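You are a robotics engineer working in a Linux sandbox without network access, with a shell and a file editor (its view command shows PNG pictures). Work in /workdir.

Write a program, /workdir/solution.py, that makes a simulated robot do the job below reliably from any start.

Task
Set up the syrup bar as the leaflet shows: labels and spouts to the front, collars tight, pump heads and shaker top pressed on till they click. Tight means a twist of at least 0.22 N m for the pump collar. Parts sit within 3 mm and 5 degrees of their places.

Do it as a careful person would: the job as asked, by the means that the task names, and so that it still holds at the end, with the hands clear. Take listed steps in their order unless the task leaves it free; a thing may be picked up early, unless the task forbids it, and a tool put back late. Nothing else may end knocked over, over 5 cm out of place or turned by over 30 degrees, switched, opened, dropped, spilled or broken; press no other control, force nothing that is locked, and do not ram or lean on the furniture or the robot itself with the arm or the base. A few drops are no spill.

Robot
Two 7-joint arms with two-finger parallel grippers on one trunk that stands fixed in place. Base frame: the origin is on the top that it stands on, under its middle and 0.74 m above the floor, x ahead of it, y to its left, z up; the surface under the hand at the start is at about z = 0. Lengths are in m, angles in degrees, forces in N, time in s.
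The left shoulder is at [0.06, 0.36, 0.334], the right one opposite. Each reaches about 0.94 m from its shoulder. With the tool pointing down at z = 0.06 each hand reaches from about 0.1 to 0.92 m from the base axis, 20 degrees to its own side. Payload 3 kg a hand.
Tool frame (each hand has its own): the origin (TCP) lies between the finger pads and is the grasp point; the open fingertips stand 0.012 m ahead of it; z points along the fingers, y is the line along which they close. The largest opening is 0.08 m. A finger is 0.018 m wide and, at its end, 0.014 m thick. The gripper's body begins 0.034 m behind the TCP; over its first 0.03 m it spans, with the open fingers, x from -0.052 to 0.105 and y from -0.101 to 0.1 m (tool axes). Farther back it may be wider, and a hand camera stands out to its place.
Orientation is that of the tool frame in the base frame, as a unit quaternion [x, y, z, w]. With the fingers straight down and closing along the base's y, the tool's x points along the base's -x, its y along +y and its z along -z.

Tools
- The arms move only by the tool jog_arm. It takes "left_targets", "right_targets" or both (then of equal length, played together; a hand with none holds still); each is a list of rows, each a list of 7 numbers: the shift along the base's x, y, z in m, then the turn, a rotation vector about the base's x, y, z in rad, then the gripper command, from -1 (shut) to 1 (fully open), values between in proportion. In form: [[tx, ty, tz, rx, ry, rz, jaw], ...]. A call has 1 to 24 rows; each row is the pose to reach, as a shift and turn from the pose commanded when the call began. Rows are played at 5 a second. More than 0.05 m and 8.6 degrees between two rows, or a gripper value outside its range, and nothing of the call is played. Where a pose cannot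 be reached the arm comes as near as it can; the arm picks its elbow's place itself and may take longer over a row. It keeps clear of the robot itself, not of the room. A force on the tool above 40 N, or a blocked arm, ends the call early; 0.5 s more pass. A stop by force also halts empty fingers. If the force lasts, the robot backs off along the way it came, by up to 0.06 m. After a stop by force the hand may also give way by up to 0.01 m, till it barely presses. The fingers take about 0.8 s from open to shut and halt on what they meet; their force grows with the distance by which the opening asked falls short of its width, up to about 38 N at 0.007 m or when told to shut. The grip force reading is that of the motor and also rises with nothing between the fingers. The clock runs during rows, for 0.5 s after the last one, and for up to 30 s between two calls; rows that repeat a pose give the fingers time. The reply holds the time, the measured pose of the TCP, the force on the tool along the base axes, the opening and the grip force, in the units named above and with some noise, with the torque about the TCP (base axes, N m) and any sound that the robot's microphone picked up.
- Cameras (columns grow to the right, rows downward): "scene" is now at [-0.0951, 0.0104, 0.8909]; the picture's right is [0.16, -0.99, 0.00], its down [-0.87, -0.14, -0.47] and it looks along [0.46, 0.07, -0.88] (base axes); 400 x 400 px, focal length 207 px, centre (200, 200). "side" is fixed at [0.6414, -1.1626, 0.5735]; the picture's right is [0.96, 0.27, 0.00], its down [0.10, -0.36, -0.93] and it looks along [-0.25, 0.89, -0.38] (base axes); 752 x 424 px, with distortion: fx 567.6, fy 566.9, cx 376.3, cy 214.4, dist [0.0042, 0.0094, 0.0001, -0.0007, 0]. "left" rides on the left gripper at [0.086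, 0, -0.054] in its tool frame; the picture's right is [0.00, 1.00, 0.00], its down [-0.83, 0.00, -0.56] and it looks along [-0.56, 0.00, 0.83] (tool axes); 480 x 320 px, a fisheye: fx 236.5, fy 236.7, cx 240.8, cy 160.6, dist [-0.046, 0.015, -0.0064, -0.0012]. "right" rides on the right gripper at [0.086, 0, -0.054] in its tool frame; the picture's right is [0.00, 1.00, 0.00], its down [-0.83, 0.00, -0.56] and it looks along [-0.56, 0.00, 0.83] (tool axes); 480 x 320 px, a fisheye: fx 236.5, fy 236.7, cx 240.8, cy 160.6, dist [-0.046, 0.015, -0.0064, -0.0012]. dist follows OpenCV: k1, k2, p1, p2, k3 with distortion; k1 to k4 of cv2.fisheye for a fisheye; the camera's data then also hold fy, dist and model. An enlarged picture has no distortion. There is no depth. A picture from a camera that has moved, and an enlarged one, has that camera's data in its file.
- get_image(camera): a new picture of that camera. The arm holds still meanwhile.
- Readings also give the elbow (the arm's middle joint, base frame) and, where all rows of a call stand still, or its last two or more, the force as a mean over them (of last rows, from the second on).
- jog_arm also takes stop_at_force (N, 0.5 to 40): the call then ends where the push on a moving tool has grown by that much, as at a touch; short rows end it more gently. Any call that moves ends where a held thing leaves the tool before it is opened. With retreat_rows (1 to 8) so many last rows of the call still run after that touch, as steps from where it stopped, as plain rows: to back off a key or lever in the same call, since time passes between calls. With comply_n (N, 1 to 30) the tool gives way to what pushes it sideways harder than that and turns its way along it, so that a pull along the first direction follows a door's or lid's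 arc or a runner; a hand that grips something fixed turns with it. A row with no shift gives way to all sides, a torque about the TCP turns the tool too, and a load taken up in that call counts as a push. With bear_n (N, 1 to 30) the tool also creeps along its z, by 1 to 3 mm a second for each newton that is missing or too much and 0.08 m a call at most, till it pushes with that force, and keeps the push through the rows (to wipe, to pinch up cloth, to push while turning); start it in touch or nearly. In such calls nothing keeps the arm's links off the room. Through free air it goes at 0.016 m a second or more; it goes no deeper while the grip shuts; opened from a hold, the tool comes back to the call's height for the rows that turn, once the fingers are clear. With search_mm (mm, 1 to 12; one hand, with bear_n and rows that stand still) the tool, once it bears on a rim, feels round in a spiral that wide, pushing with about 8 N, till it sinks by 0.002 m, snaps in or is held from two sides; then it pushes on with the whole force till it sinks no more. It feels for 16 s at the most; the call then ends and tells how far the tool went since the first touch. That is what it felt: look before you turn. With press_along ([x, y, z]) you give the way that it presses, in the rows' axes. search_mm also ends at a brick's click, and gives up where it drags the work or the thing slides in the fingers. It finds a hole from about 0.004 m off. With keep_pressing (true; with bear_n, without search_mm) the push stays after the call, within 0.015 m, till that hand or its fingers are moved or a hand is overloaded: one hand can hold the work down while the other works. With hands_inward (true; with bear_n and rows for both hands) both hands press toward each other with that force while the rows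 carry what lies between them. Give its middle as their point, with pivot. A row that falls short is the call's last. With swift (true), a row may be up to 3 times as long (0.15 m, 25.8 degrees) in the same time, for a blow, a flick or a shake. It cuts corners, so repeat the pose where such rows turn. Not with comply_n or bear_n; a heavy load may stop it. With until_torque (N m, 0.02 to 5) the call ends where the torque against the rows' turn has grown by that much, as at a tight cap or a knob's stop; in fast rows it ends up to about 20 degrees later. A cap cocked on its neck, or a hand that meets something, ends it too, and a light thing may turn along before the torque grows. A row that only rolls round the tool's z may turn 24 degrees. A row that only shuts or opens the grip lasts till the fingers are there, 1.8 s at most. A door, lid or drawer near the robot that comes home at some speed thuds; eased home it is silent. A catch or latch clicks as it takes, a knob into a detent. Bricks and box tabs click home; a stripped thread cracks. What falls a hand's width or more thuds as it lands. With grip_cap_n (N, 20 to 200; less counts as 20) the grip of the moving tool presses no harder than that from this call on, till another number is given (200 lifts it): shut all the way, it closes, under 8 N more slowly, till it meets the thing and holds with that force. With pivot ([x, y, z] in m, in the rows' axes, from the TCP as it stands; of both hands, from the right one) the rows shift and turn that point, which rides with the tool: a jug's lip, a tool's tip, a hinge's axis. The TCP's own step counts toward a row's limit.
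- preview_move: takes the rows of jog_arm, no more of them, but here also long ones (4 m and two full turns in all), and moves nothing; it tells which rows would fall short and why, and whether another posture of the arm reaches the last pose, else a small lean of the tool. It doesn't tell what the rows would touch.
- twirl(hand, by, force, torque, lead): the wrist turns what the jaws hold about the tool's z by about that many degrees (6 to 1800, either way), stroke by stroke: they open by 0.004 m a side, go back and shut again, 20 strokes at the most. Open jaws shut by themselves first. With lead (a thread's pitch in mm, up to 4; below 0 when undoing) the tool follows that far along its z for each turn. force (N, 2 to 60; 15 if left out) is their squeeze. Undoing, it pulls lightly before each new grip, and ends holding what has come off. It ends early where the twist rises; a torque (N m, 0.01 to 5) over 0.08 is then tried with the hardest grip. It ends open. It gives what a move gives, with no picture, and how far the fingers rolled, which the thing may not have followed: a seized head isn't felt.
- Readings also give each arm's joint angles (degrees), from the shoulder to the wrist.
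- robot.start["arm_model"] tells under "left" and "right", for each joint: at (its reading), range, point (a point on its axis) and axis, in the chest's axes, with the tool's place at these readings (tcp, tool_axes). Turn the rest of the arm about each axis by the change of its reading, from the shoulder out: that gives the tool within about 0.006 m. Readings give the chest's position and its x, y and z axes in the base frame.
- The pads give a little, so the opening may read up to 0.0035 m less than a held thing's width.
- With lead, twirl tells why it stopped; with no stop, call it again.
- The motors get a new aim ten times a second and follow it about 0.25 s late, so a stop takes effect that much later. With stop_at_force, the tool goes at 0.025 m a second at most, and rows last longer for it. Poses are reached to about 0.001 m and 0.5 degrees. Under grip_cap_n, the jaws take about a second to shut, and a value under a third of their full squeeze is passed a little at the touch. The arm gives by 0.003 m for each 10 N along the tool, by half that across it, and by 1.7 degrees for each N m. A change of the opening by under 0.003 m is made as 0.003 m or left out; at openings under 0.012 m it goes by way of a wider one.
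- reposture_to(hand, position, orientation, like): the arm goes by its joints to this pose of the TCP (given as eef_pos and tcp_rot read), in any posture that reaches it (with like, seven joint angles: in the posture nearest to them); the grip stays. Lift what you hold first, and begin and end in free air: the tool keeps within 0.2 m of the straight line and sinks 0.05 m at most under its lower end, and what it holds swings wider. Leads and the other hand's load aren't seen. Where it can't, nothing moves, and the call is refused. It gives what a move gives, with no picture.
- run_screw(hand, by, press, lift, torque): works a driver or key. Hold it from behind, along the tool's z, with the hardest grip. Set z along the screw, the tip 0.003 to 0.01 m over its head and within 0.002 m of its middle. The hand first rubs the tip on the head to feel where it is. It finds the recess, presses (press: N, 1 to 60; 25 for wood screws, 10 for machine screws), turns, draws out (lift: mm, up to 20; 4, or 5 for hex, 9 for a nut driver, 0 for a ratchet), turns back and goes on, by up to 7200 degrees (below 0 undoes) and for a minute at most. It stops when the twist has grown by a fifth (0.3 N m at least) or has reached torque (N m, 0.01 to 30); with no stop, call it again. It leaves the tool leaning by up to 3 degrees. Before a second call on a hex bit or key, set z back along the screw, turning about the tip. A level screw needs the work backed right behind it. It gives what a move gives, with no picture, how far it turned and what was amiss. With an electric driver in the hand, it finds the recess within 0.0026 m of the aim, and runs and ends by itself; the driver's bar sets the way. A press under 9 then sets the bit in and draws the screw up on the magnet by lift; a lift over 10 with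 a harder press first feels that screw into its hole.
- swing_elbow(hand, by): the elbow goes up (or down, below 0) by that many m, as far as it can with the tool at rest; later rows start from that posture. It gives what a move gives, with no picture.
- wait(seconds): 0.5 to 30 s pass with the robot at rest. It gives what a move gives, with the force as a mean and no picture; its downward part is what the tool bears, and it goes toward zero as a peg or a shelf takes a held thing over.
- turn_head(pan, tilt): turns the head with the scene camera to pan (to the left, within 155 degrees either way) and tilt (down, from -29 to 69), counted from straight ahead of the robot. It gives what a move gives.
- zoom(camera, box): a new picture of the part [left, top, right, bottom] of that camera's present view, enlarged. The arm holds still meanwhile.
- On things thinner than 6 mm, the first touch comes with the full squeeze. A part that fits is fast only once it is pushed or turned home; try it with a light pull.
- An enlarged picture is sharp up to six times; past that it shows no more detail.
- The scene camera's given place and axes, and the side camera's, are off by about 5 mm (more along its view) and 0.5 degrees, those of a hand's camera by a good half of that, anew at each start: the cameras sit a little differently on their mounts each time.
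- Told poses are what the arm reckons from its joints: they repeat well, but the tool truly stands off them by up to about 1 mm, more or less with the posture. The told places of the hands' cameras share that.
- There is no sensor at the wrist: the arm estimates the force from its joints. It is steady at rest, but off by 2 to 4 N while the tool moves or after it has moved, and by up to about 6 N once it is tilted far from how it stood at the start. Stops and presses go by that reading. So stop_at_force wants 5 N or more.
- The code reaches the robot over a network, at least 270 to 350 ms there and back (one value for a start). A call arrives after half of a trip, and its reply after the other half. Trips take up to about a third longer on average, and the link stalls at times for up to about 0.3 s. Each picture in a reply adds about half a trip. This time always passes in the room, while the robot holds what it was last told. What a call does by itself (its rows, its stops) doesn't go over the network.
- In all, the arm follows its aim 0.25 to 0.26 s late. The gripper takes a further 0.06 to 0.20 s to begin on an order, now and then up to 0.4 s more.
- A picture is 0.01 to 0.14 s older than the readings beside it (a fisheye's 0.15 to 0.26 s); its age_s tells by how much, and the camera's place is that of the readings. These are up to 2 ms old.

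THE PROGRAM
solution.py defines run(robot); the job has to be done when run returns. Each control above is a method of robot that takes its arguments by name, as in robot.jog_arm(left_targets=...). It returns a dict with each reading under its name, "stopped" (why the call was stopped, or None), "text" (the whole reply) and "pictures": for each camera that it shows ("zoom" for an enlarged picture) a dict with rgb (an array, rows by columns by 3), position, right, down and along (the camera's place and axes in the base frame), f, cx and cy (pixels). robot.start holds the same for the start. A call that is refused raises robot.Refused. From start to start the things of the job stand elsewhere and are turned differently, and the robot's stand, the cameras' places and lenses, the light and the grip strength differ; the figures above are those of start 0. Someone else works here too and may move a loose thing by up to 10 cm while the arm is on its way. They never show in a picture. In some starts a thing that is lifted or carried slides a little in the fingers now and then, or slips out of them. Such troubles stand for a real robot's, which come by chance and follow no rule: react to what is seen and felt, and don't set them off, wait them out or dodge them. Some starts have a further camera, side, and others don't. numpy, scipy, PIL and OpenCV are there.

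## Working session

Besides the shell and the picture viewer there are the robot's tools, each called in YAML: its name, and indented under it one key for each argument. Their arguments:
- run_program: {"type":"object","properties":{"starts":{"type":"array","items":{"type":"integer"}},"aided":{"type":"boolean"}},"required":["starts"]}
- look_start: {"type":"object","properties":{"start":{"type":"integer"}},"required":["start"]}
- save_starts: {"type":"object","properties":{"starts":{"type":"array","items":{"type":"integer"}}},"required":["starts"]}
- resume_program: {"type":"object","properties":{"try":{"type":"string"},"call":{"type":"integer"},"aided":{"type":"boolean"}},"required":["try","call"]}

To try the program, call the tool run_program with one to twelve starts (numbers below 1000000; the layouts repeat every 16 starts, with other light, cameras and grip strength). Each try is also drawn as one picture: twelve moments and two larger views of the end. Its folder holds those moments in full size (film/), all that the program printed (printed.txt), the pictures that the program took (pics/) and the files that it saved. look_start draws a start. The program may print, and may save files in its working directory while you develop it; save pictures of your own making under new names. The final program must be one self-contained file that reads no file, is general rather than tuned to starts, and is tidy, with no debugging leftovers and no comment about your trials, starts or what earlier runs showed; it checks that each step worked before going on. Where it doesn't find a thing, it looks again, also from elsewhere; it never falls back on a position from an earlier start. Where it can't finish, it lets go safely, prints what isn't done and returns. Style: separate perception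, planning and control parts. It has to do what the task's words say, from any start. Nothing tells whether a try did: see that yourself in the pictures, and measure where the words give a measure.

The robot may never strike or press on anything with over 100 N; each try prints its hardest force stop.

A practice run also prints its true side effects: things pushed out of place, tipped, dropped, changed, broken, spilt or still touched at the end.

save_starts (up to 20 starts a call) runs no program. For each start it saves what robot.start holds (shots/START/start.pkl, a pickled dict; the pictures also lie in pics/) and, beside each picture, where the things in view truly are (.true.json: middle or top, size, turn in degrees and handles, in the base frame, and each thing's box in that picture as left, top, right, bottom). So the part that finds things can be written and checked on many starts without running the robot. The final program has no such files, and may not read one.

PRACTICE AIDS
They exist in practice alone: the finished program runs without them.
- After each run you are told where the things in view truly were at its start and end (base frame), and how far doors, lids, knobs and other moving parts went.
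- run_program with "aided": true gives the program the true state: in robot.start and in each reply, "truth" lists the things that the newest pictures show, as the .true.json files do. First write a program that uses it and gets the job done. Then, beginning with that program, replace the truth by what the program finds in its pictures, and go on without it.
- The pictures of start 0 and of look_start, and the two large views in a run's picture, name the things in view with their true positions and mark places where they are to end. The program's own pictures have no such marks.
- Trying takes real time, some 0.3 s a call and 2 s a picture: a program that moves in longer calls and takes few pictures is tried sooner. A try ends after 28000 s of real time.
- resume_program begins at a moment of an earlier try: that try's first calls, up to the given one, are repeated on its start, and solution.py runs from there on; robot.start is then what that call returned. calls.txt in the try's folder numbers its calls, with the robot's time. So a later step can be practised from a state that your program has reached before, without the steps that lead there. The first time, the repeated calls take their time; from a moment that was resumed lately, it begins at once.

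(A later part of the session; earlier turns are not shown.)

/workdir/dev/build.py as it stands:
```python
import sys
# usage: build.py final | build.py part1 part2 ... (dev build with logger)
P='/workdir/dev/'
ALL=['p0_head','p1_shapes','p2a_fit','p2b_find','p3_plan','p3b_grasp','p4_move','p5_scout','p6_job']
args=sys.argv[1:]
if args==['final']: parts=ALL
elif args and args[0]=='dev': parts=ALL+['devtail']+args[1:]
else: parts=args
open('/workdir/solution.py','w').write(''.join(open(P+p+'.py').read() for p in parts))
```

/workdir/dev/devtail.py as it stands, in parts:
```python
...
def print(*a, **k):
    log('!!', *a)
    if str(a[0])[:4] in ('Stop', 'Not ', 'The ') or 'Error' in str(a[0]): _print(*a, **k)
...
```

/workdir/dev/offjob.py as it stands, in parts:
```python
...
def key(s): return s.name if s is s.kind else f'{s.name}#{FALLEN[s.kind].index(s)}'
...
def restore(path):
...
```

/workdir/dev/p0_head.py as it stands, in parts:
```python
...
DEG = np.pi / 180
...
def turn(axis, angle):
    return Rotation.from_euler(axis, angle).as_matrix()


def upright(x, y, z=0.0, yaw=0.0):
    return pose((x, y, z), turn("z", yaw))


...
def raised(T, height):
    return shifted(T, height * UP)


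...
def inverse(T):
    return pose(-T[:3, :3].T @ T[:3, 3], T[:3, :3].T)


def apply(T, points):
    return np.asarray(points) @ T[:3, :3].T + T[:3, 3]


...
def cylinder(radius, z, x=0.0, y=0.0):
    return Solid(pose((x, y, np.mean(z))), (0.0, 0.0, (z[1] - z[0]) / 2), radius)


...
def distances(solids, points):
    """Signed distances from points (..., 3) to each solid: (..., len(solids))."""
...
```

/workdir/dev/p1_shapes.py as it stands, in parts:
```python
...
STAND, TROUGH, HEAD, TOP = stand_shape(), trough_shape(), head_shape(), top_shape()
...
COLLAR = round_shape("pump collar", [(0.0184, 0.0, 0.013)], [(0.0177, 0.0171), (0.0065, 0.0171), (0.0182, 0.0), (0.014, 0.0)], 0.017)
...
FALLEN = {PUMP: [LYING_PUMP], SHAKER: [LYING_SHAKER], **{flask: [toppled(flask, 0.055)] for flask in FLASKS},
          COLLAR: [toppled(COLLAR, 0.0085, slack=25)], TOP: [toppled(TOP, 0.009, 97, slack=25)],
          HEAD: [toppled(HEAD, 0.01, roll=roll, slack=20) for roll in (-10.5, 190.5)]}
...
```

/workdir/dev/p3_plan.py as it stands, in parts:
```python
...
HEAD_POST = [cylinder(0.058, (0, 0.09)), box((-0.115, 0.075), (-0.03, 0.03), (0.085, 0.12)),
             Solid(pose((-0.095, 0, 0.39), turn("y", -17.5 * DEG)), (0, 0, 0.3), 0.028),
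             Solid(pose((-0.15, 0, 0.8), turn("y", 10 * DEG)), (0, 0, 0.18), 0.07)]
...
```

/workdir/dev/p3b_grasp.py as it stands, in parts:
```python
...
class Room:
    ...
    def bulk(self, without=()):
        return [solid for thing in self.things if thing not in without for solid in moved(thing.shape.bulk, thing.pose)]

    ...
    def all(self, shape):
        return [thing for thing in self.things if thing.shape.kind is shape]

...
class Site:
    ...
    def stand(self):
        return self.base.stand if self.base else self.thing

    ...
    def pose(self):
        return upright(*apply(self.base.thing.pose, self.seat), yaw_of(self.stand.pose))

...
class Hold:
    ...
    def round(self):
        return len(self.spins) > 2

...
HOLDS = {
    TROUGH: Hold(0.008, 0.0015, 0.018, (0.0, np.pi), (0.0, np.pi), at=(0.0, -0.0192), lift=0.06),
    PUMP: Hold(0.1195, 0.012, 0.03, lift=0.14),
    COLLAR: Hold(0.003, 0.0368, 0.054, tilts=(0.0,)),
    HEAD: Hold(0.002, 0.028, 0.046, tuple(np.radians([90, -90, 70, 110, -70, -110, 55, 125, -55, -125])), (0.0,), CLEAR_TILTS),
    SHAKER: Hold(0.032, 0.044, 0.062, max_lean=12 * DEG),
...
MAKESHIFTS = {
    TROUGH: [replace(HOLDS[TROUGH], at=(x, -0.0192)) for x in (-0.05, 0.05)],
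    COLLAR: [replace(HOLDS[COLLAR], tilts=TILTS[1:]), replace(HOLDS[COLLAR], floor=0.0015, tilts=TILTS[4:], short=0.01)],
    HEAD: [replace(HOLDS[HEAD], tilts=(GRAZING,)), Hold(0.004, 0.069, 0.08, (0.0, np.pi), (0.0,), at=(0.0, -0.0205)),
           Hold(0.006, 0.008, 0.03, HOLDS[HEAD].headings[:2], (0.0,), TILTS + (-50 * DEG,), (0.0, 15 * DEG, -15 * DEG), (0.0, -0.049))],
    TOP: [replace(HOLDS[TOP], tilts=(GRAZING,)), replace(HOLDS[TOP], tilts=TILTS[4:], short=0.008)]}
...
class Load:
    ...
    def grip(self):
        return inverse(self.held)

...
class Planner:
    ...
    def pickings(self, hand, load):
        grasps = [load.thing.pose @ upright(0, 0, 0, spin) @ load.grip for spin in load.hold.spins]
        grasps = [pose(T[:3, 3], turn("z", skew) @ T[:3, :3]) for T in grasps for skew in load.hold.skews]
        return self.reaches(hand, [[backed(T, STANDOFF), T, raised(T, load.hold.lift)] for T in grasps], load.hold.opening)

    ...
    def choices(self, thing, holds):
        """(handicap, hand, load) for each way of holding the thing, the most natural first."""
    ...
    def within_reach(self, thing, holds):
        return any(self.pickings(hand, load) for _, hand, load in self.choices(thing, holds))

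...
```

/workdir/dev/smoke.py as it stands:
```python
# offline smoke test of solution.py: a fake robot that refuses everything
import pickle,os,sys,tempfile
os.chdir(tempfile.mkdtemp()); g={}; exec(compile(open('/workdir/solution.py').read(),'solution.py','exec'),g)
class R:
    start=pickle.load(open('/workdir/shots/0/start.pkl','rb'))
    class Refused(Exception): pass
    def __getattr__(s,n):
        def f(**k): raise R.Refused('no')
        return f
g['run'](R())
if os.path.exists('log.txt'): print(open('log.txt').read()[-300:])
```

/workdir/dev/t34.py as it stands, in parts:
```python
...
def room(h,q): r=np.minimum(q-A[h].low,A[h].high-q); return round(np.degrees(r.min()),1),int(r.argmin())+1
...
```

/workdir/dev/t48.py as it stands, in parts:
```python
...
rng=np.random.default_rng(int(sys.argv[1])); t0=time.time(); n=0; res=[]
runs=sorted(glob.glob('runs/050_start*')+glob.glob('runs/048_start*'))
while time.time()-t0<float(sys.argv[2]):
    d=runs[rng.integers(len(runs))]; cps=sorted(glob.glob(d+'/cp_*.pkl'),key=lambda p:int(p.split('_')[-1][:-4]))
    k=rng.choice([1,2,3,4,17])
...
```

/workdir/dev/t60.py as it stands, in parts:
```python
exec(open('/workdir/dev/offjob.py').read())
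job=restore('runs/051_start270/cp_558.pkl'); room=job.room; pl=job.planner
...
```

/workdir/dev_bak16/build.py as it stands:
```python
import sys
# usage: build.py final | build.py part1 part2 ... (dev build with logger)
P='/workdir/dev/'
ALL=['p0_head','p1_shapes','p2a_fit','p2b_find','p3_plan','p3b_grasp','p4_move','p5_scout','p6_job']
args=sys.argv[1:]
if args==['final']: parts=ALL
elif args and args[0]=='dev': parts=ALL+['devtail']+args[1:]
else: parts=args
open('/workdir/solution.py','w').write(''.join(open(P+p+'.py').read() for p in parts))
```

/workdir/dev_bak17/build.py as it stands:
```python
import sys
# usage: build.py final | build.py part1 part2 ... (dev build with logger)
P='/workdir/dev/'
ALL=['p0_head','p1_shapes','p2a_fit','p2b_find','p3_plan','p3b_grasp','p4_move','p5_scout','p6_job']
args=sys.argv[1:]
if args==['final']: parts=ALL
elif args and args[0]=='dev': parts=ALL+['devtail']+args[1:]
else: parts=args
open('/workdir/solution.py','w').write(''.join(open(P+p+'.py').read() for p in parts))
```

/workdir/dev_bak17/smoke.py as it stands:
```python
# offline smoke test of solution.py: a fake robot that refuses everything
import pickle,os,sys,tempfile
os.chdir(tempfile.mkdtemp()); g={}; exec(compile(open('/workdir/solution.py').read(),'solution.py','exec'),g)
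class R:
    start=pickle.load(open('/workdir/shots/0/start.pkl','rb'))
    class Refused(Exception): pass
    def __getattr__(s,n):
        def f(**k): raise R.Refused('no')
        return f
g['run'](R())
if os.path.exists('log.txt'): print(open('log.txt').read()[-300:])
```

View /workdir/runs/047_start400/film.png

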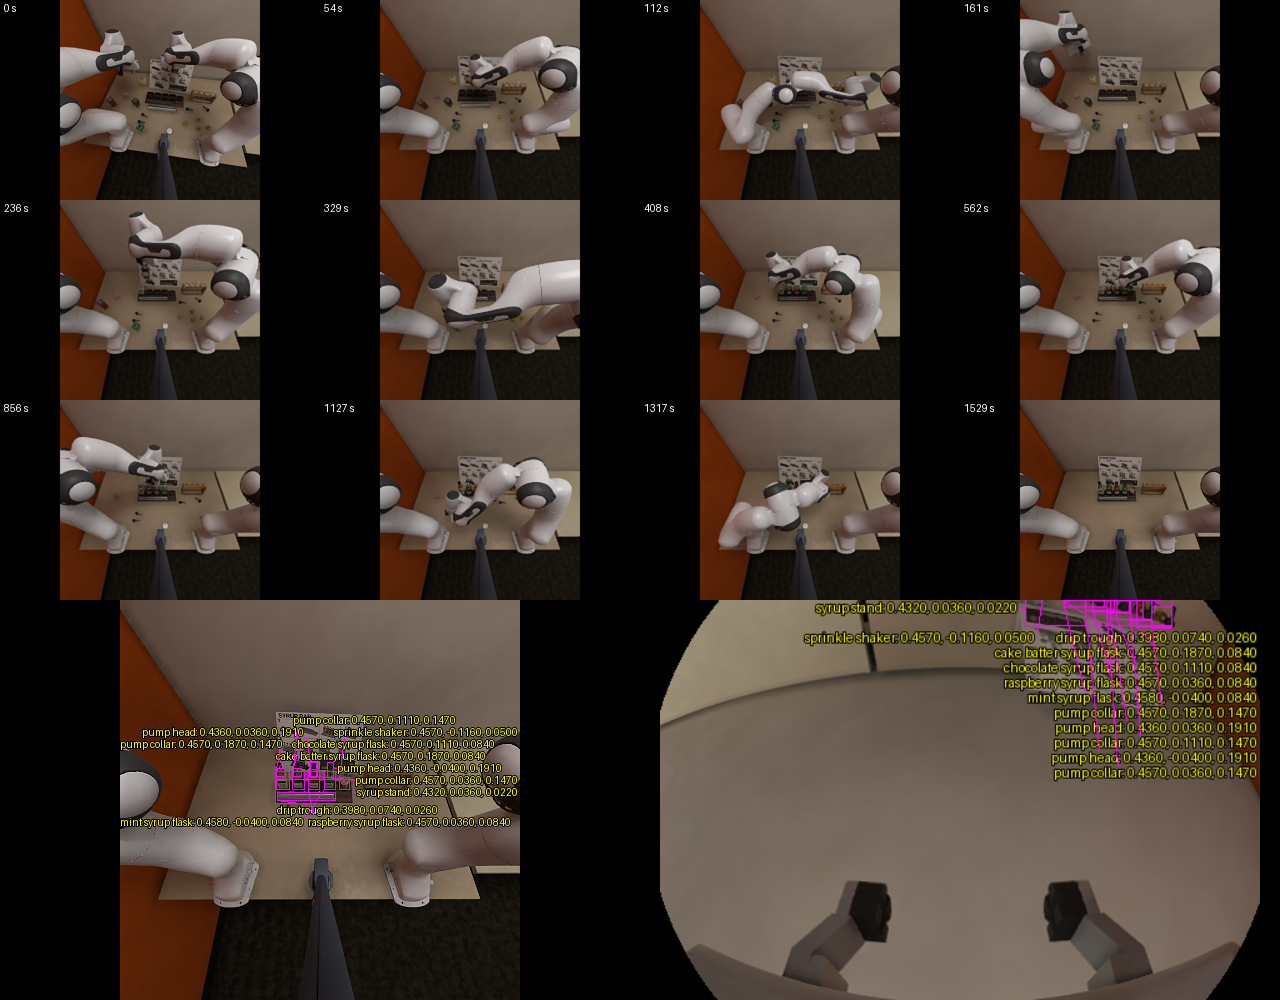

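```bash
cd /workdir; export OMP_NUM_THREADS=1 OPENBLAS_NUM_THREADS=1; nproc; python3 dev/build.py dev; cat > dev/t62.py <<'E'
# Monte Carlo: parts fallen along the carry; which holds can pick them?
exec(open('/workdir/dev/offjob.py').read())
import glob,re
rng=np.random.default_rng(int(sys.argv[1])); t0=time.time(); res=[]
runs=sorted(glob.glob('runs/05[01]_start*')+glob.glob('runs/048_start*'))
while time.time()-t0<float(sys.argv[2]):
    d=runs[rng.integers(len(runs))]; cps=sorted(glob.glob(d+'/cp_*.pkl'),key=lambda p:int(p.split('_')[-1][:-4]))
    k=rng.choice([1,2,3,4,9,11,13,14,15,16,17,17,18,18])
    if k>=len(cps): continue
    job=restore(cps[k]); room,pl=job.room,job.planner; kind=job.sites[k].shape
    L=[t for t in room.all(kind) if not t.placed]
    if not L or room.lost: continue
    th=L[0]; S=([kind]*(kind in(COLLAR,TOP,HEAD))+FALLEN[kind]); S=S[rng.integers(len(S))]
    u=rng.uniform(0,1); P=th.pose[:2,3]*(1-u)+u*job.sites[k].pose[:2,3]+rng.normal(0,.07,2)
    T=upright(*P,0,rng.uniform(0,2*np.pi)); pts=apply(T,S.points)
    if distances(room.bulk([th])+[cylinder(.09,(0,.3),*arm.base[:2,3]) for arm in job.body.arms.values()]+HEAD_POST[:1],pts).min()<.001 or pts[:,0].min()<-.04 or (pts[:,:2]>room.area[:,1]).any(): continue
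    th.shape,th.pose,th.fell=S,T,True
    room.things=[t for t in room.things if t.shape not in HOLDS or t.carrier or t is th]
    holds=[HOLDS[S]]+MAKESHIFTS.get(S,[])
    ok=pl.within_reach(th,holds); sk=ro=False
    if not ok:
        sk=pl.within_reach(th,[replace(h,skews=tuple(np.radians([20,-20,35,-35])),opening=min(.08,h.opening+.014)) for h in holds if not h.round or isinstance(S,Fallen)])
        for h in holds:
            for _,hand,load in pl.choices(th,[h]):
                for roll in (20,-20):
                    if not ro and abs(load.grip[2,2])>.9:
                        g=raised(load.grip,.011)@pose(rotation=turn('x',roll*DEG))
                        ro=bool(pl.pickings(hand,replace(load,held=inverse(g))))
        loc=apply(inverse(job.sites[0].stand.pose),T[:3,3])
        print(d[5:],k,key(S),T[:2,3].round(3),'in stand frame',loc[:2].round(3),'skew',sk,'roll',ro,flush=True)
    res.append((k,ok,ok or sk,ok or ro,ok or sk or ro))
pickle.dump(res,open(f'v/mc{sys.argv[1]}.pkl','wb'))
E
for s in 1 2 3; do python3 dev/t62.py $s 200 > v/mc$s.txt 2>&1 & done; wait; cat v/mc?.txt | head -70; python3 - <<'E'
import pickle,numpy as np
R=np.array(sum((pickle.load(open(f'/workdir/v/mc{s}.pkl','rb')) for s in (1,2,3)),[]),float)
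for n,ks in (('flask',(1,2,3,4)),('collar',(9,11)),('head',(13,14,15,16)),('shaker',(17,)),('top',(18,))):
    m=np.isin(R[:,0],ks); print(n,m.sum(),R[m,1:].mean(0).round(2))
E
```

```text
1
051_start271 4 mint flask#0 [0.48  0.261] in stand frame [-0.156  0.096] skew True roll True
048_start239 4 mint flask#0 [0.523 0.023] in stand frame [0.086 0.106] skew False roll False
048_start238 18 shaker top#0 [ 0.276 -0.239] in stand frame [ 0.164 -0.102] skew True roll True
051_start268 2 chocolate flask#0 [0.326 0.045] in stand frame [-0.186 -0.063] skew True roll True
050_start265 18 shaker top#0 [ 0.503 -0.295] in stand frame [0.24  0.101] skew True roll True
050_start419 15 pump head#1 [ 0.423 -0.41 ] in stand frame [-0.256 -0.027] skew False roll False
048_start256 3 raspberry flask#0 [0.22  0.577] in stand frame [-0.54  -0.215] skew True roll True
051_start271 17 sprinkle shaker#0 [0.516 0.052] in stand frame [0.056 0.102] skew False roll False
050_start263 15 pump head#0 [ 0.448 -0.064] in stand frame [0.223 0.059] skew True roll False
048_start253 16 pump head#0 [ 0.335 -0.365] in stand frame [ 0.221 -0.052] skew True roll False
048_start238 11 pump collar#0 [ 0.462 -0.133] in stand frame [0.058 0.084] skew False roll False
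051_start272 18 shaker top#0 [ 0.509 -0.036] in stand frame [0.073 0.079] skew False roll False
048_start238 14 pump head#0 [ 0.471 -0.212] in stand frame [0.137 0.095] skew True roll True
048_start240 14 pump head [ 0.514 -0.078] in stand frame [0.114 0.084] skew True roll True
050_start419 18 shaker top#0 [ 0.137 -0.274] in stand frame [-0.117  0.257] skew False roll False
048_start241 15 pump head#1 [0.499 0.028] in stand frame [-0.182  0.115] skew False roll True
048_start247 18 shaker top#0 [ 0.375 -0.098] in stand frame [ 0.257 -0.015] skew False roll True
051_start271 16 pump head#0 [0.555 0.153] in stand frame [-0.038  0.156] skew False roll False
048_start243 16 pump head#2 [ 0.436 -0.453] in stand frame [-0.3   -0.041] skew False roll False
050_start264 3 raspberry flask#0 [0.704 0.405] in stand frame [-0.209  0.299] skew False roll True
050_start263 9 pump collar#1 [0.477 0.17 ] in stand frame [-0.011  0.088] skew False roll True
048_start239 15 pump head [ 0.53  -0.136] in stand frame [0.244 0.09 ] skew True roll True
048_start238 15 pump head#0 [ 0.289 -0.059] in stand frame [-0.015 -0.089] skew True roll True
051_start271 13 pump head#2 [ 0.543 -0.078] in stand frame [0.188 0.112] skew False roll False
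051_start266 15 pump head#2 [ 0.461 -0.224] in stand frame [0.262 0.014] skew True roll False
flask 83 [0.94 0.98 0.99 0.99]
collar 50 [0.96 0.96 0.98 0.98]
head 103 [0.88 0.95 0.93 0.96]
shaker 42 [0.98 0.98 0.98 0.98]
top 64 [0.92 0.95 0.97 0.97]
```

```bash
cd /workdir; export OMP_NUM_THREADS=1 OPENBLAS_NUM_THREADS=1; rm -rf dev_bak18; cp -r dev dev_bak18; python3 dev/build.py final; python3 dev/smoke.py 2>&1 | head -2 | cut -c1-120; wc -l solution.py; awk 'length>140' solution.py | wc -l; grep -n -i -E "open\(|pickle|truth|debug|trial|run [0-9]|start [0-9]|TODO" solution.py | head; python3 -m pyflakes solution.py 2>&1 | head -5; diff solution_run049.bak solution.py; sed -n 1,40p solution.py
```

```text
looking round: jog_arm was refused: no
looking round: jog_arm was refused: no
2533 solution.py
0
python3.13: No module named pyflakes
354,355c354,355
< LYING_PUMP = toppled(PUMP, 0.1, 84.8)
< FALLEN = {PUMP: [LYING_PUMP], SHAKER: [toppled(SHAKER, 0.03)], **{flask: [toppled(flask, 0.055)] for flask in FLASKS},
---
> LYING_PUMP, LYING_SHAKER = toppled(PUMP, 0.1, 84.8), toppled(SHAKER, 0.03)
> FALLEN = {PUMP: [LYING_PUMP], SHAKER: [LYING_SHAKER], **{flask: [toppled(flask, 0.055)] for flask in FLASKS},
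1396a1397,1399
> MAKESHIFTS.update({shape: [replace(HOLDS[shape], at=(x, 0.0)) for x in (0.0, 0.035)] for flask in FLASKS for shape in FALLEN[flask]})
> MAKESHIFTS[LYING_SHAKER] = [replace(HOLDS[LYING_SHAKER], at=(0.015, 0.0)),
>                             Hold(0.02, 0.068, 0.08, HOLDS[HEAD].headings[:2], (0.0,), at=(-0.004, 0.0))]
1637c1640
<             raise Trouble("the hand did not get through")
---
>             raise Trouble(f"the hand did not get through: {self.readings['stopped'] or 'it fell short'}")
2127,2128c2130,2134
<         if np.linalg.norm(rotation_between(grasp(), reach.path[1])) > 25 * DEG:
<             raise Trouble(f"the {thing.shape.name} is turned another way")
---
>         path = [body.aims[hand], backed(grasp(), STANDOFF - 0.02), grasp(), raised(grasp(), load.hold.lift)]
>         swing = np.linalg.norm(rotation_between(grasp(), reach.path[1]))
>         as_planned = apart(grasp(), reach.path[1]) < 0.006 and swing < 4 * DEG
>         if not as_planned and (swing > 25 * DEG or not self.mover.space(hand).allows(body.posture(hand), path)):
>             raise Trouble(f"the {thing.shape.name} has to be taken another way")
2131c2137
<         body.glide(hand, backed(grasp(), STANDOFF - 0.02))
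---
>         body.glide(hand, path[1])
2272c2278,2281
<         self.body.glide(hand, backed(self.body.aims[hand], STANDOFF))
---
>         """Backs the open hand away. After a push, the first move may fall short by what the arm gave."""
>         clear = backed(self.body.aims[hand], STANDOFF)
>         if not self.body.move(hand, clear):
>             self.body.glide(hand, clear)
"""Sets up the syrup bar as its leaflet shows.

The file has four parts: the shapes of the things, perception (finding things and measuring their
poses in pictures), planning (arm postures and collision-free ways) and control (moves, skills and
the order of the job). Lengths are in metres and angles in radians unless a name says otherwise.
"""
from contextlib import suppress
from dataclasses import dataclass, field, replace
from functools import cached_property, partial

import cv2
import numpy as np
from scipy import ndimage
from scipy.sparse import csr_matrix
from scipy.sparse.csgraph import dijkstra
from scipy.spatial import cKDTree
from scipy.spatial.transform import Rotation

HANDS = ("left", "right")
OTHER = {"left": "right", "right": "left"}
UP = np.array([0.0, 0.0, 1.0])
DEG = np.pi / 180


class Trouble(Exception):
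    """A step did not go as it should."""


def pose(position=(0, 0, 0), rotation=None):
    T = np.eye(4)
    T[:3, 3] = position
    if rotation is not None:
        T[:3, :3] = rotation
    return T


def turn(axis, angle):
    return Rotation.from_euler(axis, angle).as_matrix()
```

```bash
cd /workdir; cp solution.py solution_run053.bak
```

```text
(no output)
```

run_program:
  starts: [420,421,422,423,424,425,426,427,428,429]

```text
start 420: the program ran to its end; ended at 1377 s after 581 calls; force stops 0; side effects: none; picture: runs/053_start420/film.png
truly, at the start (base frame, m): syrup stand middle [0.435, -0.06, 0.022], turned -92.0 degrees; drip trough middle [0.296, -0.017, 0.01], turned -93.0 degrees; cake batter syrup flask middle [0.456, 0.335, 0.068], turned 88.0 degrees; pump middle [0.469, -0.329, 0.084], turned -96.0 degrees; chocolate syrup flask middle [0.494, 0.224, 0.068], turned -153.0 degrees; pump middle [0.464, -0.381, 0.084], turned -96.0 degrees; raspberry syrup flask middle [0.5, 0.438, 0.068], turned -49.0 degrees; pump middle [0.458, -0.432, 0.084], turned -96.0 degrees; mint syrup flask middle [0.343, 0.293, 0.068], turned 107.0 degrees; pump middle [0.453, -0.484, 0.084], turned -96.0 degrees; sprinkle shaker middle [0.327, 0.408, 0.034], turned -61.0 degrees; pump collar middle [0.186, -0.288, 0.009], turned -116.0 degrees; pump head middle [0.351, -0.298, 0.011], turned 111.0 degrees; pump collar middle [0.249, -0.316, 0.009], turned -99.0 degrees; pump head middle [0.355, -0.383, 0.011], turned 33.0 degrees; pump collar middle [0.206, -0.429, 0.009], turned -69.0 degrees
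truly, at the end (base frame, m): syrup stand middle [0.435, -0.06, 0.022], turned -92.0 degrees; drip trough middle [0.402, -0.02, 0.026], turned -92.0 degrees; cake batter syrup flask middle [0.466, 0.092, 0.084], turned -91.0 degrees; pump middle [0.465, 0.092, 0.113], turned -31.0 degrees; chocolate syrup flask middle [0.463, 0.016, 0.084], turned -91.0 degrees; pump middle [0.463, 0.016, 0.113], turned -61.0 degrees; raspberry syrup flask middle [0.46, -0.061, 0.084], turned -91.0 degrees; pump middle [0.459, -0.061, 0.113], turned -61.0 degrees; mint syrup flask middle [0.459, -0.137, 0.084], turned -92.0 degrees; pump middle [0.459, -0.137, 0.113], turned -61.0 degrees; sprinkle shaker middle [0.456, -0.213, 0.05], turned -96.0 degrees; pump collar middle [0.463, 0.016, 0.147], turned -168.0 degrees; pump head middle [0.439, -0.06, 0.191], turned -92.0 degrees; pump collar middle [0.466, 0.092, 0.147], turned -21.0 degrees; pump head middle [0.439, -0.137, 0.191], turned -91.0 degrees; pump collar middle [0.46, -0.061, 0.147], turned -175.0 degrees
sprinkle shaker: the hand did not get through: stopped in row 3 (right hand): the held thing left the tool; the commanded pose is now the measured one
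The syrup bar is set up.

start 421: the program ran to its end; ended at 1386 s after 573 calls; force stops 0; side effects: none; picture: runs/053_start421/film.png
truly, at the start (base frame, m): syrup stand middle [0.38, -0.05, 0.022], turned -89.0 degrees; drip trough middle [0.508, 0.027, 0.01], turned -99.0 degrees; cake batter syrup flask middle [0.436, 0.244, 0.068], turned -175.0 degrees; pump middle [0.482, -0.354, 0.084], turned -105.0 degrees; chocolate syrup flask middle [0.506, 0.471, 0.068], turned 173.0 degrees; pump middle [0.468, -0.405, 0.084], turned -105.0 degrees; raspberry syrup flask middle [0.498, 0.348, 0.068], turned -135.0 degrees; pump middle [0.455, -0.455, 0.084], turned -105.0 degrees; mint syrup flask middle [0.208, 0.011, 0.068], turned 123.0 degrees; pump middle [0.442, -0.505, 0.084], turned -105.0 degrees; sprinkle shaker middle [0.23, 0.412, 0.034], turned -48.0 degrees; pump collar middle [0.168, -0.248, 0.009], turned 109.0 degrees; pump head middle [0.328, -0.306, 0.011], turned -11.0 degrees; pump collar middle [0.227, -0.219, 0.009], turned -91.0 degrees; pump head middle [0.349, -0.401, 0.011], turned -20.0 degrees; pump collar middle [0.232, -0.449, 0.009], turned -94.0 degrees
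truly, at the end (base frame, m): syrup stand middle [0.38, -0.05, 0.022], turned -89.0 degrees; drip trough middle [0.346, -0.012, 0.026], turned -89.0 degrees; cake batter syrup flask middle [0.404, 0.103, 0.084], turned -88.0 degrees; pump middle [0.403, 0.102, 0.113], turned -58.0 degrees; chocolate syrup flask middle [0.404, 0.026, 0.084], turned -88.0 degrees; pump middle [0.404, 0.026, 0.113], turned -55.0 degrees; raspberry syrup flask middle [0.406, -0.05, 0.084], turned -90.0 degrees; pump middle [0.406, -0.05, 0.113], turned -59.0 degrees; mint syrup flask middle [0.406, -0.126, 0.084], turned -88.0 degrees; pump middle [0.406, -0.126, 0.113], turned -58.0 degrees; sprinkle shaker middle [0.408, -0.201, 0.05], turned -47.0 degrees; pump collar middle [0.404, 0.026, 0.147], turned 97.0 degrees; pump head middle [0.385, -0.05, 0.191], turned -89.0 degrees; pump collar middle [0.404, 0.103, 0.147], turned -72.0 degrees; pump head middle [0.386, -0.126, 0.191], turned -90.0 degrees; pump collar middle [0.406, -0.05, 0.147], turned 12.0 degrees
The syrup bar is set up.

start 422: the program ran to its end; ended at 1437 s after 591 calls; force stops 0; side effects: none; picture: runs/053_start422/film.png
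truly, at the start (base frame, m): syrup stand middle [0.367, -0.011, 0.022], turned -87.0 degrees; drip trough middle [0.174, -0.002, 0.01], turned 54.0 degrees; cake batter syrup flask middle [0.355, 0.255, 0.068], turned -160.0 degrees; pump middle [0.416, -0.355, 0.084], turned -62.0 degrees; chocolate syrup flask middle [0.583, 0.41, 0.068], turned -24.0 degrees; pump middle [0.441, -0.401, 0.084], turned -62.0 degrees; raspberry syrup flask middle [0.489, 0.021, 0.068], turned 53.0 degrees; pump middle [0.465, -0.447, 0.084], turned -62.0 degrees; mint syrup flask middle [0.513, 0.26, 0.068], turned -8.0 degrees; pump middle [0.49, -0.493, 0.084], turned -62.0 degrees; sprinkle shaker middle [0.346, 0.335, 0.034], turned -76.0 degrees; pump collar middle [0.136, -0.214, 0.009], turned 123.0 degrees; pump head middle [0.311, -0.269, 0.011], turned -3.0 degrees; pump collar middle [0.223, -0.34, 0.009], turned -136.0 degrees; pump head middle [0.328, -0.381, 0.011], turned -6.0 degrees; pump collar middle [0.227, -0.413, 0.009], turned -62.0 degrees
truly, at the end (base frame, m): syrup stand middle [0.366, -0.011, 0.022], turned -87.0 degrees; drip trough middle [0.33, 0.024, 0.026], turned 93.0 degrees; cake batter syrup flask middle [0.384, 0.142, 0.084], turned -87.0 degrees; pump middle [0.385, 0.142, 0.113], turned -148.0 degrees; chocolate syrup flask middle [0.387, 0.066, 0.084], turned -87.0 degrees; pump middle [0.387, 0.066, 0.113], turned -29.0 degrees; raspberry syrup flask middle [0.391, -0.01, 0.084], turned -86.0 degrees; pump middle [0.391, -0.009, 0.113], turned -27.0 degrees; mint syrup flask middle [0.396, -0.086, 0.084], turned -87.0 degrees; pump middle [0.397, -0.086, 0.113], turned 2.0 degrees; sprinkle shaker middle [0.399, -0.162, 0.05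], turned -103.0 degrees; pump collar middle [0.384, 0.142, 0.147], turned 107.0 degrees; pump head middle [0.37, -0.01, 0.191], turned -87.0 degrees; pump collar middle [0.387, 0.066, 0.147], turned -178.0 degrees; pump head middle [0.376, -0.087, 0.191], turned -87.0 degrees; pump collar middle [0.391, -0.01, 0.147], turned -103.0 degrees
The syrup bar is set up.

start 423: the program ran to its end; ended at 1434 s after 575 calls; force stops 0; side effects: none; picture: runs/053_start423/film.png
truly, at the start (base frame, m): syrup stand middle [0.389, 0.16, 0.022], turned -90.0 degrees; drip trough middle [0.179, 0.23, 0.01], turned -89.0 degrees; cake batter syrup flask middle [0.506, 0.184, 0.068], turned -155.0 degrees; pump middle [0.43, -0.134, 0.084], turned -58.0 degrees; chocolate syrup flask middle [0.274, 0.189, 0.068], turned -130.0 degrees; pump middle [0.457, -0.179, 0.084], turned -58.0 degrees; raspberry syrup flask middle [0.331, 0.42, 0.068], turned -6.0 degrees; pump middle [0.485, -0.223, 0.084], turned -58.0 degrees; mint syrup flask middle [0.193, 0.654, 0.068], turned -87.0 degrees; pump middle [0.512, -0.267, 0.084], turned -58.0 degrees; sprinkle shaker middle [0.367, 0.597, 0.034], turned -129.0 degrees; pump collar middle [0.233, -0.081, 0.009], turned -65.0 degrees; pump head middle [0.336, -0.086, 0.011], turned 5.0 degrees; pump collar middle [0.152, -0.124, 0.009], turned -118.0 degrees; pump head middle [0.322, -0.19, 0.011], turned -19.0 degrees; pump collar middle [0.196, -0.207, 0.009], turned -69.0 degrees
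truly, at the end (base frame, m): syrup stand middle [0.389, 0.16, 0.022], turned -90.0 degrees; drip trough middle [0.356, 0.199, 0.026], turned -90.0 degrees; cake batter syrup flask middle [0.415, 0.313, 0.084], turned -90.0 degrees; pump middle [0.415, 0.312, 0.113], turned -60.0 degrees; chocolate syrup flask middle [0.415, 0.236, 0.084], turned -89.0 degrees; pump middle [0.415, 0.236, 0.113], turned -60.0 degrees; raspberry syrup flask middle [0.415, 0.16, 0.084], turned -91.0 degrees; pump middle [0.415, 0.16, 0.113], turned -31.0 degrees; mint syrup flask middle [0.416, 0.084, 0.084], turned -89.0 degrees; pump middle [0.415, 0.084, 0.113], turned 28.0 degrees; sprinkle shaker middle [0.415, 0.007, 0.05], turned -137.0 degrees; pump collar middle [0.415, 0.313, 0.147], turned -17.0 degrees; pump head middle [0.394, 0.236, 0.191], turned -90.0 degrees; pump collar middle [0.415, 0.236, 0.147], turned -8.0 degrees; pump head middle [0.395, 0.16, 0.191], turned -90.0 degrees; pump collar middle [0.415, 0.16, 0.147], turned 9.0 degrees
head of the chocolate flask: the pump head is not where it was
sprinkle shaker: the arm stopped on its way: stopped (left hand): the held thing left the tool; the commanded pose is now the measured one
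The syrup bar is set up.

start 424: the program ran to its end; ended at 1421 s after 597 calls; force stops 0; side effects: none; picture: runs/053_start424/film.png
truly, at the start (base frame, m): syrup stand middle [0.414, 0.186, 0.022], turned -88.0 degrees; drip trough middle [0.205, 0.177, 0.01], turned 53.0 degrees; cake batter syrup flask middle [0.176, 0.468, 0.068], turned -122.0 degrees; pump middle [0.433, -0.099, 0.084], turned -93.0 degrees; chocolate syrup flask middle [0.356, 0.484, 0.068], turned -156.0 degrees; pump middle [0.431, -0.151, 0.084], turned -93.0 degrees; raspberry syrup flask middle [0.63, 0.452, 0.068], turned 32.0 degrees; pump middle [0.428, -0.203, 0.084], turned -93.0 degrees; mint syrup flask middle [0.528, 0.452, 0.068], turned 110.0 degrees; pump middle [0.426, -0.255, 0.084], turned -93.0 degrees; sprinkle shaker middle [0.375, 0.628, 0.034], turned -87.0 degrees; pump collar middle [0.151, -0.005, 0.009], turned -55.0 degrees; pump head middle [0.347, -0.102, 0.011], turned 13.0 degrees; pump collar middle [0.185, -0.084, 0.009], turned -36.0 degrees; pump head middle [0.345, -0.194, 0.011], turned -9.0 degrees; pump collar middle [0.137, -0.208, 0.009], turned -126.0 degrees
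truly, at the end (base frame, m): syrup stand middle [0.414, 0.186, 0.022], turned -88.0 degrees; drip trough middle [0.379, 0.224, 0.026], turned -88.0 degrees; cake batter syrup flask middle [0.435, 0.339, 0.084], turned -86.0 degrees; pump middle [0.435, 0.339, 0.113], turned -87.0 degrees; chocolate syrup flask middle [0.438, 0.263, 0.084], turned -88.0 degrees; pump middle [0.437, 0.263, 0.113], turned -58.0 degrees; raspberry syrup flask middle [0.44, 0.187, 0.084], turned -87.0 degrees; pump middle [0.44, 0.188, 0.113], turned -57.0 degrees; mint syrup flask middle [0.443, 0.112, 0.084], turned -89.0 degrees; pump middle [0.443, 0.112, 0.113], turned -59.0 degrees; sprinkle shaker middle [0.446, 0.034, 0.05], turned 64.0 degrees; pump collar middle [0.435, 0.339, 0.147], turned 37.0 degrees; pump head middle [0.419, 0.186, 0.191], turned -86.0 degrees; pump collar middle [0.438, 0.263, 0.147], turned 16.0 degrees; pump head middle [0.423, 0.111, 0.191], turned -88.0 degrees; pump collar middle [0.443, 0.112, 0.147], turned -45.0 degrees
drip trough: the drip trough does not go in
drip trough: the drip trough does not go in
The syrup bar is set up.

start 425: the program ran to its end; ended at 1469 s after 619 calls; force stops 0; side effects: none; picture: runs/053_start425/film.png
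truly, at the start (base frame, m): syrup stand middle [0.422, -0.047, 0.022], turned -95.0 degrees; drip trough middle [0.189, 0.004, 0.01], turned -136.0 degrees; cake batter syrup flask middle [0.187, 0.348, 0.068], turned -8.0 degrees; pump middle [0.48, -0.364, 0.084], turned -116.0 degrees; chocolate syrup flask middle [0.507, 0.201, 0.068], turned 85.0 degrees; pump middle [0.458, -0.41, 0.084], turned -116.0 degrees; raspberry syrup flask middle [0.485, 0.35, 0.068], turned 156.0 degrees; pump middle [0.435, -0.457, 0.084], turned -116.0 degrees; mint syrup flask middle [0.395, 0.287, 0.068], turned 138.0 degrees; pump middle [0.413, -0.504, 0.084], turned -116.0 degrees; sprinkle shaker middle [0.379, 0.421, 0.034], turned 52.0 degrees; pump collar middle [0.145, -0.218, 0.009], turned 96.0 degrees; pump head middle [0.333, -0.298, 0.011], turned 4.0 degrees; pump collar middle [0.192, -0.291, 0.009], turned -72.0 degrees; pump head middle [0.336, -0.402, 0.011], turned 2.0 degrees; pump collar middle [0.234, -0.404, 0.009], turned -103.0 degrees
truly, at the end (base frame, m): syrup stand middle [0.421, -0.046, 0.022], turned -95.0 degrees; drip trough middle [0.391, -0.005, 0.026], turned -95.0 degrees; cake batter syrup flask middle [0.46, 0.103, 0.084], turned -93.0 degrees; pump middle [0.46, 0.103, 0.113], turned -93.0 degrees; chocolate syrup flask middle [0.453, 0.028, 0.084], turned -96.0 degrees; pump middle [0.453, 0.027, 0.113], turned -65.0 degrees; raspberry syrup flask middle [0.448, -0.049, 0.084], turned -95.0 degrees; pump middle [0.447, -0.049, 0.113], turned -65.0 degrees; mint syrup flask middle [0.441, -0.124, 0.084], turned -95.0 degrees; pump middle [0.441, -0.123, 0.113], turned -66.0 degrees; sprinkle shaker middle [0.433, -0.2, 0.05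], turned -43.0 degrees; pump collar middle [0.46, 0.103, 0.147], turned 108.0 degrees; pump head middle [0.427, -0.048, 0.191], turned -94.0 degrees; pump collar middle [0.453, 0.028, 0.147], turned -116.0 degrees; pump head middle [0.42, -0.122, 0.191], turned -94.0 degrees; pump collar middle [0.448, -0.049, 0.147], turned -153.0 degrees
collar of the cake batter flask: the pump collar is not where it was
The syrup bar is set up.

start 426: the program ran to its end; ended at 1579 s after 639 calls; force stops 0; side effects: none; picture: runs/053_start426/film.png
truly, at the start (base frame, m): syrup stand middle [0.458, 0.037, 0.022], turned -92.0 degrees; drip trough middle [0.259, 0.094, 0.01], turned -105.0 degrees; cake batter syrup flask middle [0.512, 0.362, 0.068], turned 174.0 degrees; pump middle [0.532, -0.244, 0.084], turned -119.0 degrees; chocolate syrup flask middle [0.079, 0.177, 0.068], turned -5.0 degrees; pump middle [0.507, -0.29, 0.084], turned -119.0 degrees; raspberry syrup flask middle [0.231, 0.532, 0.068], turned -90.0 degrees; pump middle [0.482, -0.335, 0.084], turned -119.0 degrees; mint syrup flask middle [0.416, 0.416, 0.068], turned -146.0 degrees; pump middle [0.456, -0.381, 0.084], turned -119.0 degrees; sprinkle shaker middle [0.447, 0.499, 0.034], turned 43.0 degrees; pump collar middle [0.25, -0.192, 0.009], turned -105.0 degrees; pump head middle [0.335, -0.135, 0.011], turned -3.0 degrees; pump collar middle [0.16, -0.136, 0.009], turned -84.0 degrees; pump head middle [0.33, -0.265, 0.011], turned 8.0 degrees; pump collar middle [0.121, -0.248, 0.009], turned 109.0 degrees
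truly, at the end (base frame, m): syrup stand middle [0.458, 0.037, 0.022], turned -92.0 degrees; drip trough middle [0.426, 0.077, 0.026], turned -93.0 degrees; cake batter syrup flask middle [0.49, 0.189, 0.084], turned -91.0 degrees; pump middle [0.49, 0.188, 0.113], turned -91.0 degrees; chocolate syrup flask middle [0.486, 0.112, 0.084], turned -91.0 degrees; pump middle [0.486, 0.112, 0.113], turned -90.0 degrees; raspberry syrup flask middle [0.484, 0.037, 0.084], turned -92.0 degrees; pump middle [0.483, 0.037, 0.113], turned -91.0 degrees; mint syrup flask middle [0.48, -0.039, 0.084], turned -92.0 degrees; pump middle [0.481, -0.039, 0.113], turned -103.0 degrees; sprinkle shaker middle [0.477, -0.116, 0.05], turned 11.0 degrees; pump collar middle [0.49, 0.189, 0.147], turned -63.0 degrees; pump head middle [0.465, 0.113, 0.191], turned -92.0 degrees; pump collar middle [0.486, 0.112, 0.147], turned -38.0 degrees; pump head middle [0.463, 0.038, 0.191], turned -93.0 degrees; pump collar middle [0.48, -0.039, 0.147], turned 83.0 degrees
The syrup bar is set up.

start 427: the program ran to its end; ended at 1608 s after 672 calls; force stops 0; side effects: none; picture: runs/053_start427/film.png
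truly, at the start (base frame, m): syrup stand middle [0.397, -0.128, 0.022], turned -90.0 degrees; drip trough middle [0.213, -0.107, 0.01], turned -85.0 degrees; cake batter syrup flask middle [0.448, 0.121, 0.068], turned 172.0 degrees; pump middle [0.47, -0.422, 0.084], turned -88.0 degrees; chocolate syrup flask middle [0.498, 0.208, 0.068], turned -7.0 degrees; pump middle [0.473, -0.474, 0.084], turned -88.0 degrees; raspberry syrup flask middle [0.044, 0.152, 0.068], turned 91.0 degrees; pump middle [0.475, -0.526, 0.084], turned -88.0 degrees; mint syrup flask middle [0.122, -0.082, 0.068], turned 25.0 degrees; pump middle [0.477, -0.578, 0.084], turned -88.0 degrees; sprinkle shaker middle [0.337, 0.173, 0.034], turned -111.0 degrees; pump collar middle [0.217, -0.366, 0.009], turned -93.0 degrees; pump head middle [0.381, -0.379, 0.011], turned -10.0 degrees; pump collar middle [0.316, -0.378, 0.009], turned -162.0 degrees; pump head middle [0.328, -0.512, 0.011], turned 85.0 degrees; pump collar middle [0.226, -0.482, 0.009], turned -87.0 degrees
truly, at the end (base frame, m): syrup stand middle [0.397, -0.128, 0.022], turned -90.0 degrees; drip trough middle [0.363, -0.091, 0.026], turned 90.0 degrees; cake batter syrup flask middle [0.423, 0.024, 0.084], turned -91.0 degrees; pump middle [0.423, 0.024, 0.113], turned -32.0 degrees; chocolate syrup flask middle [0.422, -0.052, 0.084], turned -89.0 degrees; pump middle [0.422, -0.052, 0.113], turned -44.0 degrees; raspberry syrup flask middle [0.422, -0.129, 0.084], turned -90.0 degrees; pump middle [0.422, -0.129, 0.113], turned -30.0 degrees; mint syrup flask middle [0.422, -0.204, 0.084], turned -90.0 degrees; pump middle [0.422, -0.204, 0.113], turned -31.0 degrees; sprinkle shaker middle [0.423, -0.28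, 0.05], turned 93.0 degrees; pump collar middle [0.422, -0.129, 0.147], turned -135.0 degrees; pump head middle [0.402, -0.051, 0.191], turned -90.0 degrees; pump collar middle [0.423, 0.024, 0.147], turned -84.0 degrees; pump head middle [0.401, -0.129, 0.191], turned -90.0 degrees; pump collar middle [0.422, -0.204, 0.147], turned 45.0 degrees
pump of the chocolate flask: the hand did not get through: stopped in row 6 (right hand): the held thing left the tool; the commanded pose is now the measured one
sprinkle shaker: the arm stopped on its way: stopped (right hand): the held thing left the tool; the commanded pose is now the measured one
The syrup bar is set up.

start 428: the program ran to its end; ended at 1375 s after 557 calls; force stops 0; side effects: none; picture: runs/053_start428/film.png
truly, at the start (base frame, m): syrup stand middle [0.39, -0.14, 0.022], turned -90.0 degrees; drip trough middle [0.175, -0.146, 0.01], turned 44.0 degrees; cake batter syrup flask middle [0.547, 0.181, 0.068], turned 68.0 degrees; pump middle [0.505, -0.444, 0.084], turned -95.0 degrees; chocolate syrup flask middle [0.436, 0.274, 0.068], turned -55.0 degrees; pump middle [0.501, -0.496, 0.084], turned -95.0 degrees; raspberry syrup flask middle [0.505, -0.106, 0.068], turned 75.0 degrees; pump middle [0.496, -0.548, 0.084], turned -95.0 degrees; mint syrup flask middle [0.443, 0.139, 0.068], turned 55.0 degrees; pump middle [0.492, -0.599, 0.084], turned -95.0 degrees; sprinkle shaker middle [0.275, 0.286, 0.034], turned -85.0 degrees; pump collar middle [0.274, -0.32, 0.009], turned -93.0 degrees; pump head middle [0.413, -0.393, 0.011], turned 10.0 degrees; pump collar middle [0.27, -0.397, 0.009], turned -84.0 degrees; pump head middle [0.313, -0.476, 0.011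], turned -2.0 degrees; pump collar middle [0.185, -0.504, 0.009], turned -89.0 degrees
truly, at the end (base frame, m): syrup stand middle [0.39, -0.14, 0.022], turned -90.0 degrees; drip trough middle [0.357, -0.102, 0.026], turned 90.0 degrees; cake batter syrup flask middle [0.416, 0.012, 0.084], turned -91.0 degrees; pump middle [0.415, 0.012, 0.113], turned -61.0 degrees; chocolate syrup flask middle [0.415, -0.064, 0.084], turned -89.0 degrees; pump middle [0.415, -0.064, 0.113], turned -59.0 degrees; raspberry syrup flask middle [0.414, -0.141, 0.084], turned -90.0 degrees; pump middle [0.414, -0.141, 0.113], turned -29.0 degrees; mint syrup flask middle [0.416, -0.216, 0.084], turned -90.0 degrees; pump middle [0.416, -0.216, 0.113], turned -60.0 degrees; sprinkle shaker middle [0.415, -0.291, 0.05], turned -85.0 degrees; pump collar middle [0.416, 0.012, 0.147], turned -106.0 degrees; pump head middle [0.395, -0.064, 0.191], turned -90.0 degrees; pump collar middle [0.415, -0.064, 0.147], turned -98.0 degrees; pump head middle [0.394, -0.141, 0.191], turned -90.0 degrees; pump collar middle [0.416, -0.216, 0.147], turned 18.0 degrees
The syrup bar is set up.

start 429: the program ran to its end; ended at 1605 s after 660 calls; force stops 0; side effects: none; picture: runs/053_start429/film.png
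truly, at the start (base frame, m): syrup stand middle [0.384, -0.144, 0.022], turned -90.0 degrees; drip trough middle [0.244, -0.102, 0.01], turned 84.0 degrees; cake batter syrup flask middle [0.426, 0.194, 0.068], turned -33.0 degrees; pump middle [0.438, -0.415, 0.084], turned -88.0 degrees; chocolate syrup flask middle [0.052, 0.162, 0.068], turned 31.0 degrees; pump middle [0.44, -0.467, 0.084], turned -88.0 degrees; raspberry syrup flask middle [0.519, 0.207, 0.068], turned -117.0 degrees; pump middle [0.442, -0.519, 0.084], turned -88.0 degrees; mint syrup flask middle [0.502, -0.087, 0.068], turned -129.0 degrees; pump middle [0.444, -0.571, 0.084], turned -88.0 degrees; sprinkle shaker middle [0.405, 0.3, 0.034], turned -60.0 degrees; pump collar middle [0.225, -0.385, 0.009], turned -102.0 degrees; pump head middle [0.346, -0.401, 0.011], turned -26.0 degrees; pump collar middle [0.163, -0.431, 0.009], turned -101.0 degrees; pump head middle [0.334, -0.495, 0.011], turned -4.0 degrees; pump collar middle [0.232, -0.476, 0.009], turned -113.0 degrees
truly, at the end (base frame, m): syrup stand middle [0.384, -0.144, 0.022], turned -90.0 degrees; drip trough middle [0.351, -0.107, 0.026], turned 90.0 degrees; cake batter syrup flask middle [0.408, 0.008, 0.084], turned -90.0 degrees; pump middle [0.408, 0.008, 0.113], turned -61.0 degrees; chocolate syrup flask middle [0.408, -0.069, 0.084], turned -90.0 degrees; pump middle [0.408, -0.069, 0.113], turned -32.0 degrees; raspberry syrup flask middle [0.409, -0.144, 0.084], turned -90.0 degrees; pump middle [0.408, -0.144, 0.113], turned -28.0 degrees; mint syrup flask middle [0.409, -0.22, 0.084], turned -90.0 degrees; pump middle [0.409, -0.221, 0.113], turned -29.0 degrees; sprinkle shaker middle [0.41, -0.296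, 0.05], turned -89.0 degrees; pump collar middle [0.408, 0.008, 0.147], turned -147.0 degrees; pump head middle [0.388, -0.069, 0.191], turned -90.0 degrees; pump collar middle [0.409, -0.22, 0.147], turned 39.0 degrees; pump head middle [0.388, -0.144, 0.191], turned -90.0 degrees; pump collar middle [0.408, -0.069, 0.147], turned 25.0 degrees
head of the chocolate flask: there is no way to get there
The syrup bar is set up.
```

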